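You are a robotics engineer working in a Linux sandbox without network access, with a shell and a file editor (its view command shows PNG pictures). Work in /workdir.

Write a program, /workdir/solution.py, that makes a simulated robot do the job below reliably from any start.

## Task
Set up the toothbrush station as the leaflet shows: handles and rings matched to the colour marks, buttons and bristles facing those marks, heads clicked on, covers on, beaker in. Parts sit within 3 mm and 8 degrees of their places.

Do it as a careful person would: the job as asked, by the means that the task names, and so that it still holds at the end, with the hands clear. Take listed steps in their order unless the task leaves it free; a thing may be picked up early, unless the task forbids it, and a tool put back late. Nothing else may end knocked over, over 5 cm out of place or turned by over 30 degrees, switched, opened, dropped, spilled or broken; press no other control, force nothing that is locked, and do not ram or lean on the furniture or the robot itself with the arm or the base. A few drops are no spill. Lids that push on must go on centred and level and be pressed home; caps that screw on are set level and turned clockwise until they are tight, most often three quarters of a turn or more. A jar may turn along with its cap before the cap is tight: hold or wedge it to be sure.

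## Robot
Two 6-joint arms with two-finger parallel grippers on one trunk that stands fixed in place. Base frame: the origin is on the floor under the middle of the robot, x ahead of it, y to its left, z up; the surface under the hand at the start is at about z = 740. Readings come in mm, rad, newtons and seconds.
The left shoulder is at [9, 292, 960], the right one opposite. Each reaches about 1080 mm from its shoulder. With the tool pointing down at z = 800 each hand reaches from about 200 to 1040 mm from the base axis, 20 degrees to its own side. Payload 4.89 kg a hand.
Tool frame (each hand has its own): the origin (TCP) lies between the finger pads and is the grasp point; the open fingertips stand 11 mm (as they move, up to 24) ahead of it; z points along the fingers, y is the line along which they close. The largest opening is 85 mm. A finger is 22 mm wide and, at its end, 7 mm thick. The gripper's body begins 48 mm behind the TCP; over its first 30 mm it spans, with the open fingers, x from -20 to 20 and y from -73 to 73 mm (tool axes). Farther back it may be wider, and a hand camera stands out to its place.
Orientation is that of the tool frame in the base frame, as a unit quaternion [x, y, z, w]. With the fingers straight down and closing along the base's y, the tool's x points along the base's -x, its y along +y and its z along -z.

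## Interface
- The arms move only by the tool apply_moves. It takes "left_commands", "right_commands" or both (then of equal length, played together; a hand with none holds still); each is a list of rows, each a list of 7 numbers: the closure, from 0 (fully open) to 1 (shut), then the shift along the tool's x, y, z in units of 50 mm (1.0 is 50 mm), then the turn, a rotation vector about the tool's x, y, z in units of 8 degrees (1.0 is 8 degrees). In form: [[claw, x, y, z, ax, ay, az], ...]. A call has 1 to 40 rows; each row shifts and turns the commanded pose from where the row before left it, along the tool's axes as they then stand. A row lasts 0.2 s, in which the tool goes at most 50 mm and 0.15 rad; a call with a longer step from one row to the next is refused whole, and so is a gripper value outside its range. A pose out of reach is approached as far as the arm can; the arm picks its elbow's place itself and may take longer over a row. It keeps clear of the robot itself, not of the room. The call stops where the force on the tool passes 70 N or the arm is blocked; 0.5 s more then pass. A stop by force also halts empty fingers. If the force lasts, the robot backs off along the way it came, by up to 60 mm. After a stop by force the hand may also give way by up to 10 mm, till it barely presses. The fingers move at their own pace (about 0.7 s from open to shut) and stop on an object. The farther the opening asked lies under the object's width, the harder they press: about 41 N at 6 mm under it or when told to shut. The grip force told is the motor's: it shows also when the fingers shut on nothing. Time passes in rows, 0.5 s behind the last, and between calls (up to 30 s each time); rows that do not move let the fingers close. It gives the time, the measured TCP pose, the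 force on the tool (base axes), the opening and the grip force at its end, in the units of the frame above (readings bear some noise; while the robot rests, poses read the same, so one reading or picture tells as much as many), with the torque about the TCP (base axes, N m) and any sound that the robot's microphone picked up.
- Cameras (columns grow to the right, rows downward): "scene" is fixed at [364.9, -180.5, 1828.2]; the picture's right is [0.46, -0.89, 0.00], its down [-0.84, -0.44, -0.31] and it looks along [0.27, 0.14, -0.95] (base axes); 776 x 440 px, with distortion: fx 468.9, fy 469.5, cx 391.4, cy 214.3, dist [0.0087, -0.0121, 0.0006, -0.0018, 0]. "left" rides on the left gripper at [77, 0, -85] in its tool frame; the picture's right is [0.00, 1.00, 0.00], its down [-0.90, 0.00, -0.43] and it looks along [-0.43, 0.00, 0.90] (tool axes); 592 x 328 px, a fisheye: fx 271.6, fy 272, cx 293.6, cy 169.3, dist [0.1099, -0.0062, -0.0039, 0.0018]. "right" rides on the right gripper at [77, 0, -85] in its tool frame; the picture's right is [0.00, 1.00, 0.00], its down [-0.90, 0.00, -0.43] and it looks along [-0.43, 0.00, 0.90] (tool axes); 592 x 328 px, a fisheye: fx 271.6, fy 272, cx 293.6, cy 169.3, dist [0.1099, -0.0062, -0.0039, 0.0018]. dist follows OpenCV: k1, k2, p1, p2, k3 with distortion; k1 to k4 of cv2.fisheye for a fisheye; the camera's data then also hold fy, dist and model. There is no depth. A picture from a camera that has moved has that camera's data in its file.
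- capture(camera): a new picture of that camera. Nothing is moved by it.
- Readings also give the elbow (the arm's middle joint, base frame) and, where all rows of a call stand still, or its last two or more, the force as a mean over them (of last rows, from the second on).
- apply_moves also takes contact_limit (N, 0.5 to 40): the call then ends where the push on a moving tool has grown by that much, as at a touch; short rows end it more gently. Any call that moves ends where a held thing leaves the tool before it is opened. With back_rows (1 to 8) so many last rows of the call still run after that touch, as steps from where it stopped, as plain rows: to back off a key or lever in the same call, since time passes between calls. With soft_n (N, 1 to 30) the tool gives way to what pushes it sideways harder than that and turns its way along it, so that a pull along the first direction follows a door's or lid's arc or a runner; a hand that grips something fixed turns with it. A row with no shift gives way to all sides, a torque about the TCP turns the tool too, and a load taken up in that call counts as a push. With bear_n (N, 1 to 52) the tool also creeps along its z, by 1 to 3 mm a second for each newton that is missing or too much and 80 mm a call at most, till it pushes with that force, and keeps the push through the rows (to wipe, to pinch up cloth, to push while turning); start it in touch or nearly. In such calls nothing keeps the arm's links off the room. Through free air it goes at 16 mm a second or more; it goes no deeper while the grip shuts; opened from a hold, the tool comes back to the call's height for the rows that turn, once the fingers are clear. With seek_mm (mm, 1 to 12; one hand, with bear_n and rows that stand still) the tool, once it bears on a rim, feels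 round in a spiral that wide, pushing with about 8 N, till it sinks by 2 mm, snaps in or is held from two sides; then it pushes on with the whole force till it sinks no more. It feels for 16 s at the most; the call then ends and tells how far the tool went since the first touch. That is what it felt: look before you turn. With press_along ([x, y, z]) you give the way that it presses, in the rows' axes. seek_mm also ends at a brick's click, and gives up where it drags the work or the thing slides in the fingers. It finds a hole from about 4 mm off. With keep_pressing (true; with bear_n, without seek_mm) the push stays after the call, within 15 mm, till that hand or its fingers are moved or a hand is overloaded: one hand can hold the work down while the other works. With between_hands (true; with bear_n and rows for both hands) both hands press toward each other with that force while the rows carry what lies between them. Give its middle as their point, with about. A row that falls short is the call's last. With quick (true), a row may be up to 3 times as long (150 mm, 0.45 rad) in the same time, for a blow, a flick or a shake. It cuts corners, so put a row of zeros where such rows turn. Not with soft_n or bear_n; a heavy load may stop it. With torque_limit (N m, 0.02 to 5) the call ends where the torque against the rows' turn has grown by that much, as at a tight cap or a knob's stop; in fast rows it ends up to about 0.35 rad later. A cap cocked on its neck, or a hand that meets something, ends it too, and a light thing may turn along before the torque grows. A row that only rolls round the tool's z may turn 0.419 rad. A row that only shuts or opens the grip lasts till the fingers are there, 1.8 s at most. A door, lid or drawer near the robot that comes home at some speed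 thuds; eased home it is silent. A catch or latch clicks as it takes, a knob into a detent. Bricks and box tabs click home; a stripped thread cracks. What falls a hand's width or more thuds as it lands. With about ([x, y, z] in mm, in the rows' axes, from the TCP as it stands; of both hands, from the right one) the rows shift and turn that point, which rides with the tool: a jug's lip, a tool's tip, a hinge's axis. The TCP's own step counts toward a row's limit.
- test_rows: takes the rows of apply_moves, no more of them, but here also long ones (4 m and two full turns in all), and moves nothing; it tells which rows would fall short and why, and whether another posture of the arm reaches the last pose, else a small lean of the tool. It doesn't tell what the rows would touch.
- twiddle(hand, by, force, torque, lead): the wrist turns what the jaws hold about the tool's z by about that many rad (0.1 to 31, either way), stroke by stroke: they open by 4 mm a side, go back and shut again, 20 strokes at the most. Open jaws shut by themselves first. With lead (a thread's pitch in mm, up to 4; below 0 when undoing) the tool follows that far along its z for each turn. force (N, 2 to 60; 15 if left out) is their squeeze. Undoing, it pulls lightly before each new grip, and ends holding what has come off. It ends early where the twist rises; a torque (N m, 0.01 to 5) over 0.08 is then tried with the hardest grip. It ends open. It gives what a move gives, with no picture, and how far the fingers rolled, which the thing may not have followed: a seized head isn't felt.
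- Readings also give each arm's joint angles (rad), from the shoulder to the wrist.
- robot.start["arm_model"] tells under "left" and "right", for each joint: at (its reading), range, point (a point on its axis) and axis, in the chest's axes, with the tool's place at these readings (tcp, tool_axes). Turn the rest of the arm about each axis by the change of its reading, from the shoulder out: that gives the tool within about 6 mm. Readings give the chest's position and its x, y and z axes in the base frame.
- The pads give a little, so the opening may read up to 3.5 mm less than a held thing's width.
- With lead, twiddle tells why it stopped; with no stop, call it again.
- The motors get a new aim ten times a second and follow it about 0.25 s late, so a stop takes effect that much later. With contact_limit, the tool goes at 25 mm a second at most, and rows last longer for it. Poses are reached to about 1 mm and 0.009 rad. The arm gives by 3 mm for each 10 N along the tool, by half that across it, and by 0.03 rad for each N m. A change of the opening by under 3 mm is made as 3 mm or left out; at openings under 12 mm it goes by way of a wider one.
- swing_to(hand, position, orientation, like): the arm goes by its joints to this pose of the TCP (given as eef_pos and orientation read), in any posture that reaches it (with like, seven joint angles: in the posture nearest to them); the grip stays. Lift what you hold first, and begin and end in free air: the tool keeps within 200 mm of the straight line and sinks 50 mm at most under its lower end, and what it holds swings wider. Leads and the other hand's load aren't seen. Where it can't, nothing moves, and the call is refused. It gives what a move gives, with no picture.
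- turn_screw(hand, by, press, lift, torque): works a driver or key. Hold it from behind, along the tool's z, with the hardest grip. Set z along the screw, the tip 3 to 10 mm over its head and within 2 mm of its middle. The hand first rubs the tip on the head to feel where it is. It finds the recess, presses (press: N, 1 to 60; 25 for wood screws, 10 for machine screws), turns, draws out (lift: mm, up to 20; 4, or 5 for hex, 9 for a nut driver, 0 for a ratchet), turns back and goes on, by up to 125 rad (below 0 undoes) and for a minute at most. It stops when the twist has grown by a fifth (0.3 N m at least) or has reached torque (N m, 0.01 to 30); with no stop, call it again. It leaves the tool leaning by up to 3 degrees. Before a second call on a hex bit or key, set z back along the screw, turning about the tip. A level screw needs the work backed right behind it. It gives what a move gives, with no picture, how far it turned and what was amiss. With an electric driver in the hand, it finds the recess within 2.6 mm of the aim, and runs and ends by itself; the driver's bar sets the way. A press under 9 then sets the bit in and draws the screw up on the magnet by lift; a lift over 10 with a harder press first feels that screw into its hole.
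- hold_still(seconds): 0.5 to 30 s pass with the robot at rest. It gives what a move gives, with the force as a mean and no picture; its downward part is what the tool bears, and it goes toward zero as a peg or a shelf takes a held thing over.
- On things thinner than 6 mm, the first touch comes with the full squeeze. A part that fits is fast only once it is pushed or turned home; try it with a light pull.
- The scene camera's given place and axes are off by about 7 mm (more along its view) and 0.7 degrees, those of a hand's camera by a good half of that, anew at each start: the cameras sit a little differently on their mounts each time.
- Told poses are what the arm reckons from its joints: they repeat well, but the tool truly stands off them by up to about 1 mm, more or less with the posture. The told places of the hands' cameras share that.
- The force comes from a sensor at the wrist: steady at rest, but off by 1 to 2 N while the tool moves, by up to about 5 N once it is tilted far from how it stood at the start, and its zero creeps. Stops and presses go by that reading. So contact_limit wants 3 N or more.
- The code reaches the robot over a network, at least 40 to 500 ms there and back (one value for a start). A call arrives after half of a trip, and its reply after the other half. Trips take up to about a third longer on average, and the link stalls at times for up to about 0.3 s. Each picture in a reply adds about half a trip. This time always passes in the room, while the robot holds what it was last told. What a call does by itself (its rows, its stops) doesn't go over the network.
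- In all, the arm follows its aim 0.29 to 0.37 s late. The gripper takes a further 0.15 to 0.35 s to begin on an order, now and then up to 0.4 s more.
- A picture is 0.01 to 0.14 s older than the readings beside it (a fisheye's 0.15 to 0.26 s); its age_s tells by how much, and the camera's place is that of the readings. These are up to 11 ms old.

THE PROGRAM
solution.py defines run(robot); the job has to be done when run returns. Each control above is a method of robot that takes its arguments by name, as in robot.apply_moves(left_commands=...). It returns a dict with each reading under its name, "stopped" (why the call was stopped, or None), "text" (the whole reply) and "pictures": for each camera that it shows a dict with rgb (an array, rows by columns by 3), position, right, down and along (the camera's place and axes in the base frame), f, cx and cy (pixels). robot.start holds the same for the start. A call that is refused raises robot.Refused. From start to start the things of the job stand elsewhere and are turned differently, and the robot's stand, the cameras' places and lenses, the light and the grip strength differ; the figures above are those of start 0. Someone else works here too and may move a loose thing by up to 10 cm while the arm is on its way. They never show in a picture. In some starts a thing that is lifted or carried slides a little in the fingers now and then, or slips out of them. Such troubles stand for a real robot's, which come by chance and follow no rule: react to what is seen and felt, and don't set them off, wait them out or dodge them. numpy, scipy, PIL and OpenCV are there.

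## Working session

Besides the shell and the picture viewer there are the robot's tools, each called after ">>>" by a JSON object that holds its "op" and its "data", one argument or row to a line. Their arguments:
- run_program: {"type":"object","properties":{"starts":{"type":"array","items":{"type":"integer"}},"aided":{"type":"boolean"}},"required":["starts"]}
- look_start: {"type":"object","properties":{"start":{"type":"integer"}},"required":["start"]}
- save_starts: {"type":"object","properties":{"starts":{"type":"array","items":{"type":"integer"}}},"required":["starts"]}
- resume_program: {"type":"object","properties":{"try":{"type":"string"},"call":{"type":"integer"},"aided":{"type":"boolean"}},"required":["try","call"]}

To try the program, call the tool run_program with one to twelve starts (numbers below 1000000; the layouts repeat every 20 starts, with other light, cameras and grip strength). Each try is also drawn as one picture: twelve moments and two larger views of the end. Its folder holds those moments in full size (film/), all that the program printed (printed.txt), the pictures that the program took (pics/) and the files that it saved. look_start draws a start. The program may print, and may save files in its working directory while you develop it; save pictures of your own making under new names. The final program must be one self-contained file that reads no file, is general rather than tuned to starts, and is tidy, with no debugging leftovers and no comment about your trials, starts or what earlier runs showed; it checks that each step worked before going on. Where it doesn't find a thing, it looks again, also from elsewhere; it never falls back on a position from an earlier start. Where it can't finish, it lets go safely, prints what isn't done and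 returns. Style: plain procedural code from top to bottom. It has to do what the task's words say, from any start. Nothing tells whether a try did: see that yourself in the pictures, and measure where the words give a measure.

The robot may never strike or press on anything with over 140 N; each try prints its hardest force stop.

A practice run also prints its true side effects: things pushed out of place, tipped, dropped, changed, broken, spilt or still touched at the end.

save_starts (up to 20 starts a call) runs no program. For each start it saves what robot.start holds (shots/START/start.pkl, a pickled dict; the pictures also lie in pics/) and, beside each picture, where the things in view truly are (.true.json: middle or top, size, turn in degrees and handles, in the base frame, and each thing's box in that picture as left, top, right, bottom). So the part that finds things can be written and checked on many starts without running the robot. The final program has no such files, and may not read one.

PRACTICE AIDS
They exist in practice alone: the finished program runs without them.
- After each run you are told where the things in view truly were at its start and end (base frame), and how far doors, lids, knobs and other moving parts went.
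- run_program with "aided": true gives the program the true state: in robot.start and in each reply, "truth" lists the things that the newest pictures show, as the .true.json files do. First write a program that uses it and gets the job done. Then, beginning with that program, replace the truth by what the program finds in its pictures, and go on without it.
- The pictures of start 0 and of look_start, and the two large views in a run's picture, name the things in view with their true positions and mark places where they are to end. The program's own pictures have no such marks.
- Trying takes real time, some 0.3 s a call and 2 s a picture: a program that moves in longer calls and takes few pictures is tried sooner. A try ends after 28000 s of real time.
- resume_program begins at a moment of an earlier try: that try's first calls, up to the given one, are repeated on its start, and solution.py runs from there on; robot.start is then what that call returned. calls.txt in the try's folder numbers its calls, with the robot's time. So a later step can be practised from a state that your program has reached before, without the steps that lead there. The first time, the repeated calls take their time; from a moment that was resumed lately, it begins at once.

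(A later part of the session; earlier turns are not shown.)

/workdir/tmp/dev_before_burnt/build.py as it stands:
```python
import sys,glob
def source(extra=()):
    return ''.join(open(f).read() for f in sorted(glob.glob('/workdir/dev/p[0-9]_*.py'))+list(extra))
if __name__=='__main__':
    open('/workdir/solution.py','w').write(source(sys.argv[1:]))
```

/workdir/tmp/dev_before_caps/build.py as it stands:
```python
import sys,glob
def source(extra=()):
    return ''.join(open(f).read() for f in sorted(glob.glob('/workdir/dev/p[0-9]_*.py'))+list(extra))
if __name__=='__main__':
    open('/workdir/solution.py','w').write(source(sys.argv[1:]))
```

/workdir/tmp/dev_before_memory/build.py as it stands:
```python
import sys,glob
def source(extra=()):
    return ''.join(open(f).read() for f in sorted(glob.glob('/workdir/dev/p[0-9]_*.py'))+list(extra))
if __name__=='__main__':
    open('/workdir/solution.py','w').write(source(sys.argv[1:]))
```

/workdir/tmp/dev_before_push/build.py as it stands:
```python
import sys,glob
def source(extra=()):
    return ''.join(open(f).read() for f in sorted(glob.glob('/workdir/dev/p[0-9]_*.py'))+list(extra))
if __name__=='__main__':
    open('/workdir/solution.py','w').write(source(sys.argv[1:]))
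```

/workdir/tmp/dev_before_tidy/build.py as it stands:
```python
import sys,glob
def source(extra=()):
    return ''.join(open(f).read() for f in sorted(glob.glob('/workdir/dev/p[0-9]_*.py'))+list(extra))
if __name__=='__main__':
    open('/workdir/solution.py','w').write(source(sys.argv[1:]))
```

```bash
cd /workdir && python3 dev/build.py; md5sum solution.py runs/038_start1*/solution.py | cut -c1-32 | sort | uniq -c; python3 tmp/lint.py; python3 -m py_compile solution.py && echo compiles; echo "--- leftovers:"; grep -nE "truth|pickle|open\(|imwrite|\.save|sleep|dbg|debug|TODO|trial|earlier run|start [0-9]" solution.py; echo "--- imports/prints:"; grep -nE "^import|^from|print\(" solution.py; echo "--- comments:"; grep -nE "#" solution.py | grep -v -- "-----" | cut -c1-170; sed -n 1,25p solution.py
```

```text
     11 081ed9eda7b4fe8e73d23fabb4de2495
unused top ['run']
move unused [] undefined ['step', 'rest'] shadows []
1701 lines; >120: 0 >130: 0
compiles
--- leftovers:
--- imports/prints:
8:import itertools
10:import cv2
11:import numpy as np
12:from scipy import ndimage
13:from scipy.optimize import linear_sum_assignment
14:from scipy.spatial.transform import Rotation
805:def footprint(points, grid, margin=0.0):
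826:        heights[footprint(placed(thing["pose"], points_of(thing["solid"])), grid, margin)] = 0
831:                under = footprint(points, grid, 0.5)
1114:            over = footprint(points, axis[:, :2], max(core, 2))
1186:        if thing["pose"] and thing is not fixture and footprint(outline, thing["pose"][0][None, :2])[0]:
1697:            print(f"The robot refused a move: {refusal}")
1700:            print(f"Not done: {len(open_slots(kind))} {kind}(s) not in place.")
--- comments:
268:# Each paint's hue, the spread of its hue and the saturation that it has at least.
279:    hue *= 1 - 0.55 * maps["burnt"] * (hue < 70)  # Overexposure turns orange into yellow.
295:# A solid is a list of convex pieces (paint, points); later pieces hide earlier ones. Its origin is the middle of
296:# its foot, and its front (button, bristles, colour marks) faces -y.
636:# For each kind: the heights at which it is looked for, the radii (from, to) that show its paint there,
637:# and the radii that do not.
668:# For each kind as it lies: the length and width of what shows its paint, and the rolls that look different.
819:    for row in range(1, len(unknown)):  # The leaflet leans back from its foot.
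875:# For each kind: how high over its foot the TCP holds it, its width there, and by how much the fingers squeeze it.
878:# Handles and the eight-sided stems of the heads are held by their flats.
880:# For each kind: how far from its foot it may be held as it lies. The first is the place by which it is stood up.
882:# The pitches of the fingers from which a quarter turn stands a lying part up.
884:# For each kind: how high over its place its foot is clear of what takes it.
1388:# For each kind, in the leaflet's order: how high its foot ends over the handle's foot (the beaker's: over the table).
1390:# For each fit: the heights over its place from which and to which a part is lowered, the heights between which
1391:# it stops once the fit guides it, and the step by which it feels for the fit.
1615:    stays = part["home"] or (kind == "head" and part["slot"] is not None)  # Pulling at a head would lift its handle.
"""Sets up the toothbrush station with the two hand cameras.

The hands survey the table and calibrate their cameras on the base. Then, kind by kind in the leaflet's order, each part
is looked at closely, gripped, carried to its place, felt into its fit, let go and inspected. What slipped, fell or was
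moved is found again, stood up if it lies, and put in place anew. Lengths are in mm and angles in degrees; a pose is a
pair of a place and a matrix of axes.
"""
import itertools

import cv2
import numpy as np
from scipy import ndimage
from scipy.optimize import linear_sum_assignment
from scipy.spatial.transform import Rotation

TABLE = 740.0
TRAVEL_HEIGHT = 1065.0
LOOK_HEIGHT = 1015.0
UP = np.array([0.0, 0.0, 1.0])
FINGERS_DOWN = np.diag([-1.0, 1.0, -1.0])
SIDE = {"left": 1, "right": -1}
OTHER = {"left": "right", "right": "left"}
CAMERA_AT = np.array([77.0, 0.0, -85.0])
CAMERA_AXES = Rotation.from_euler("YZ", [-25.5, 90], degrees=True).as_matrix()
```

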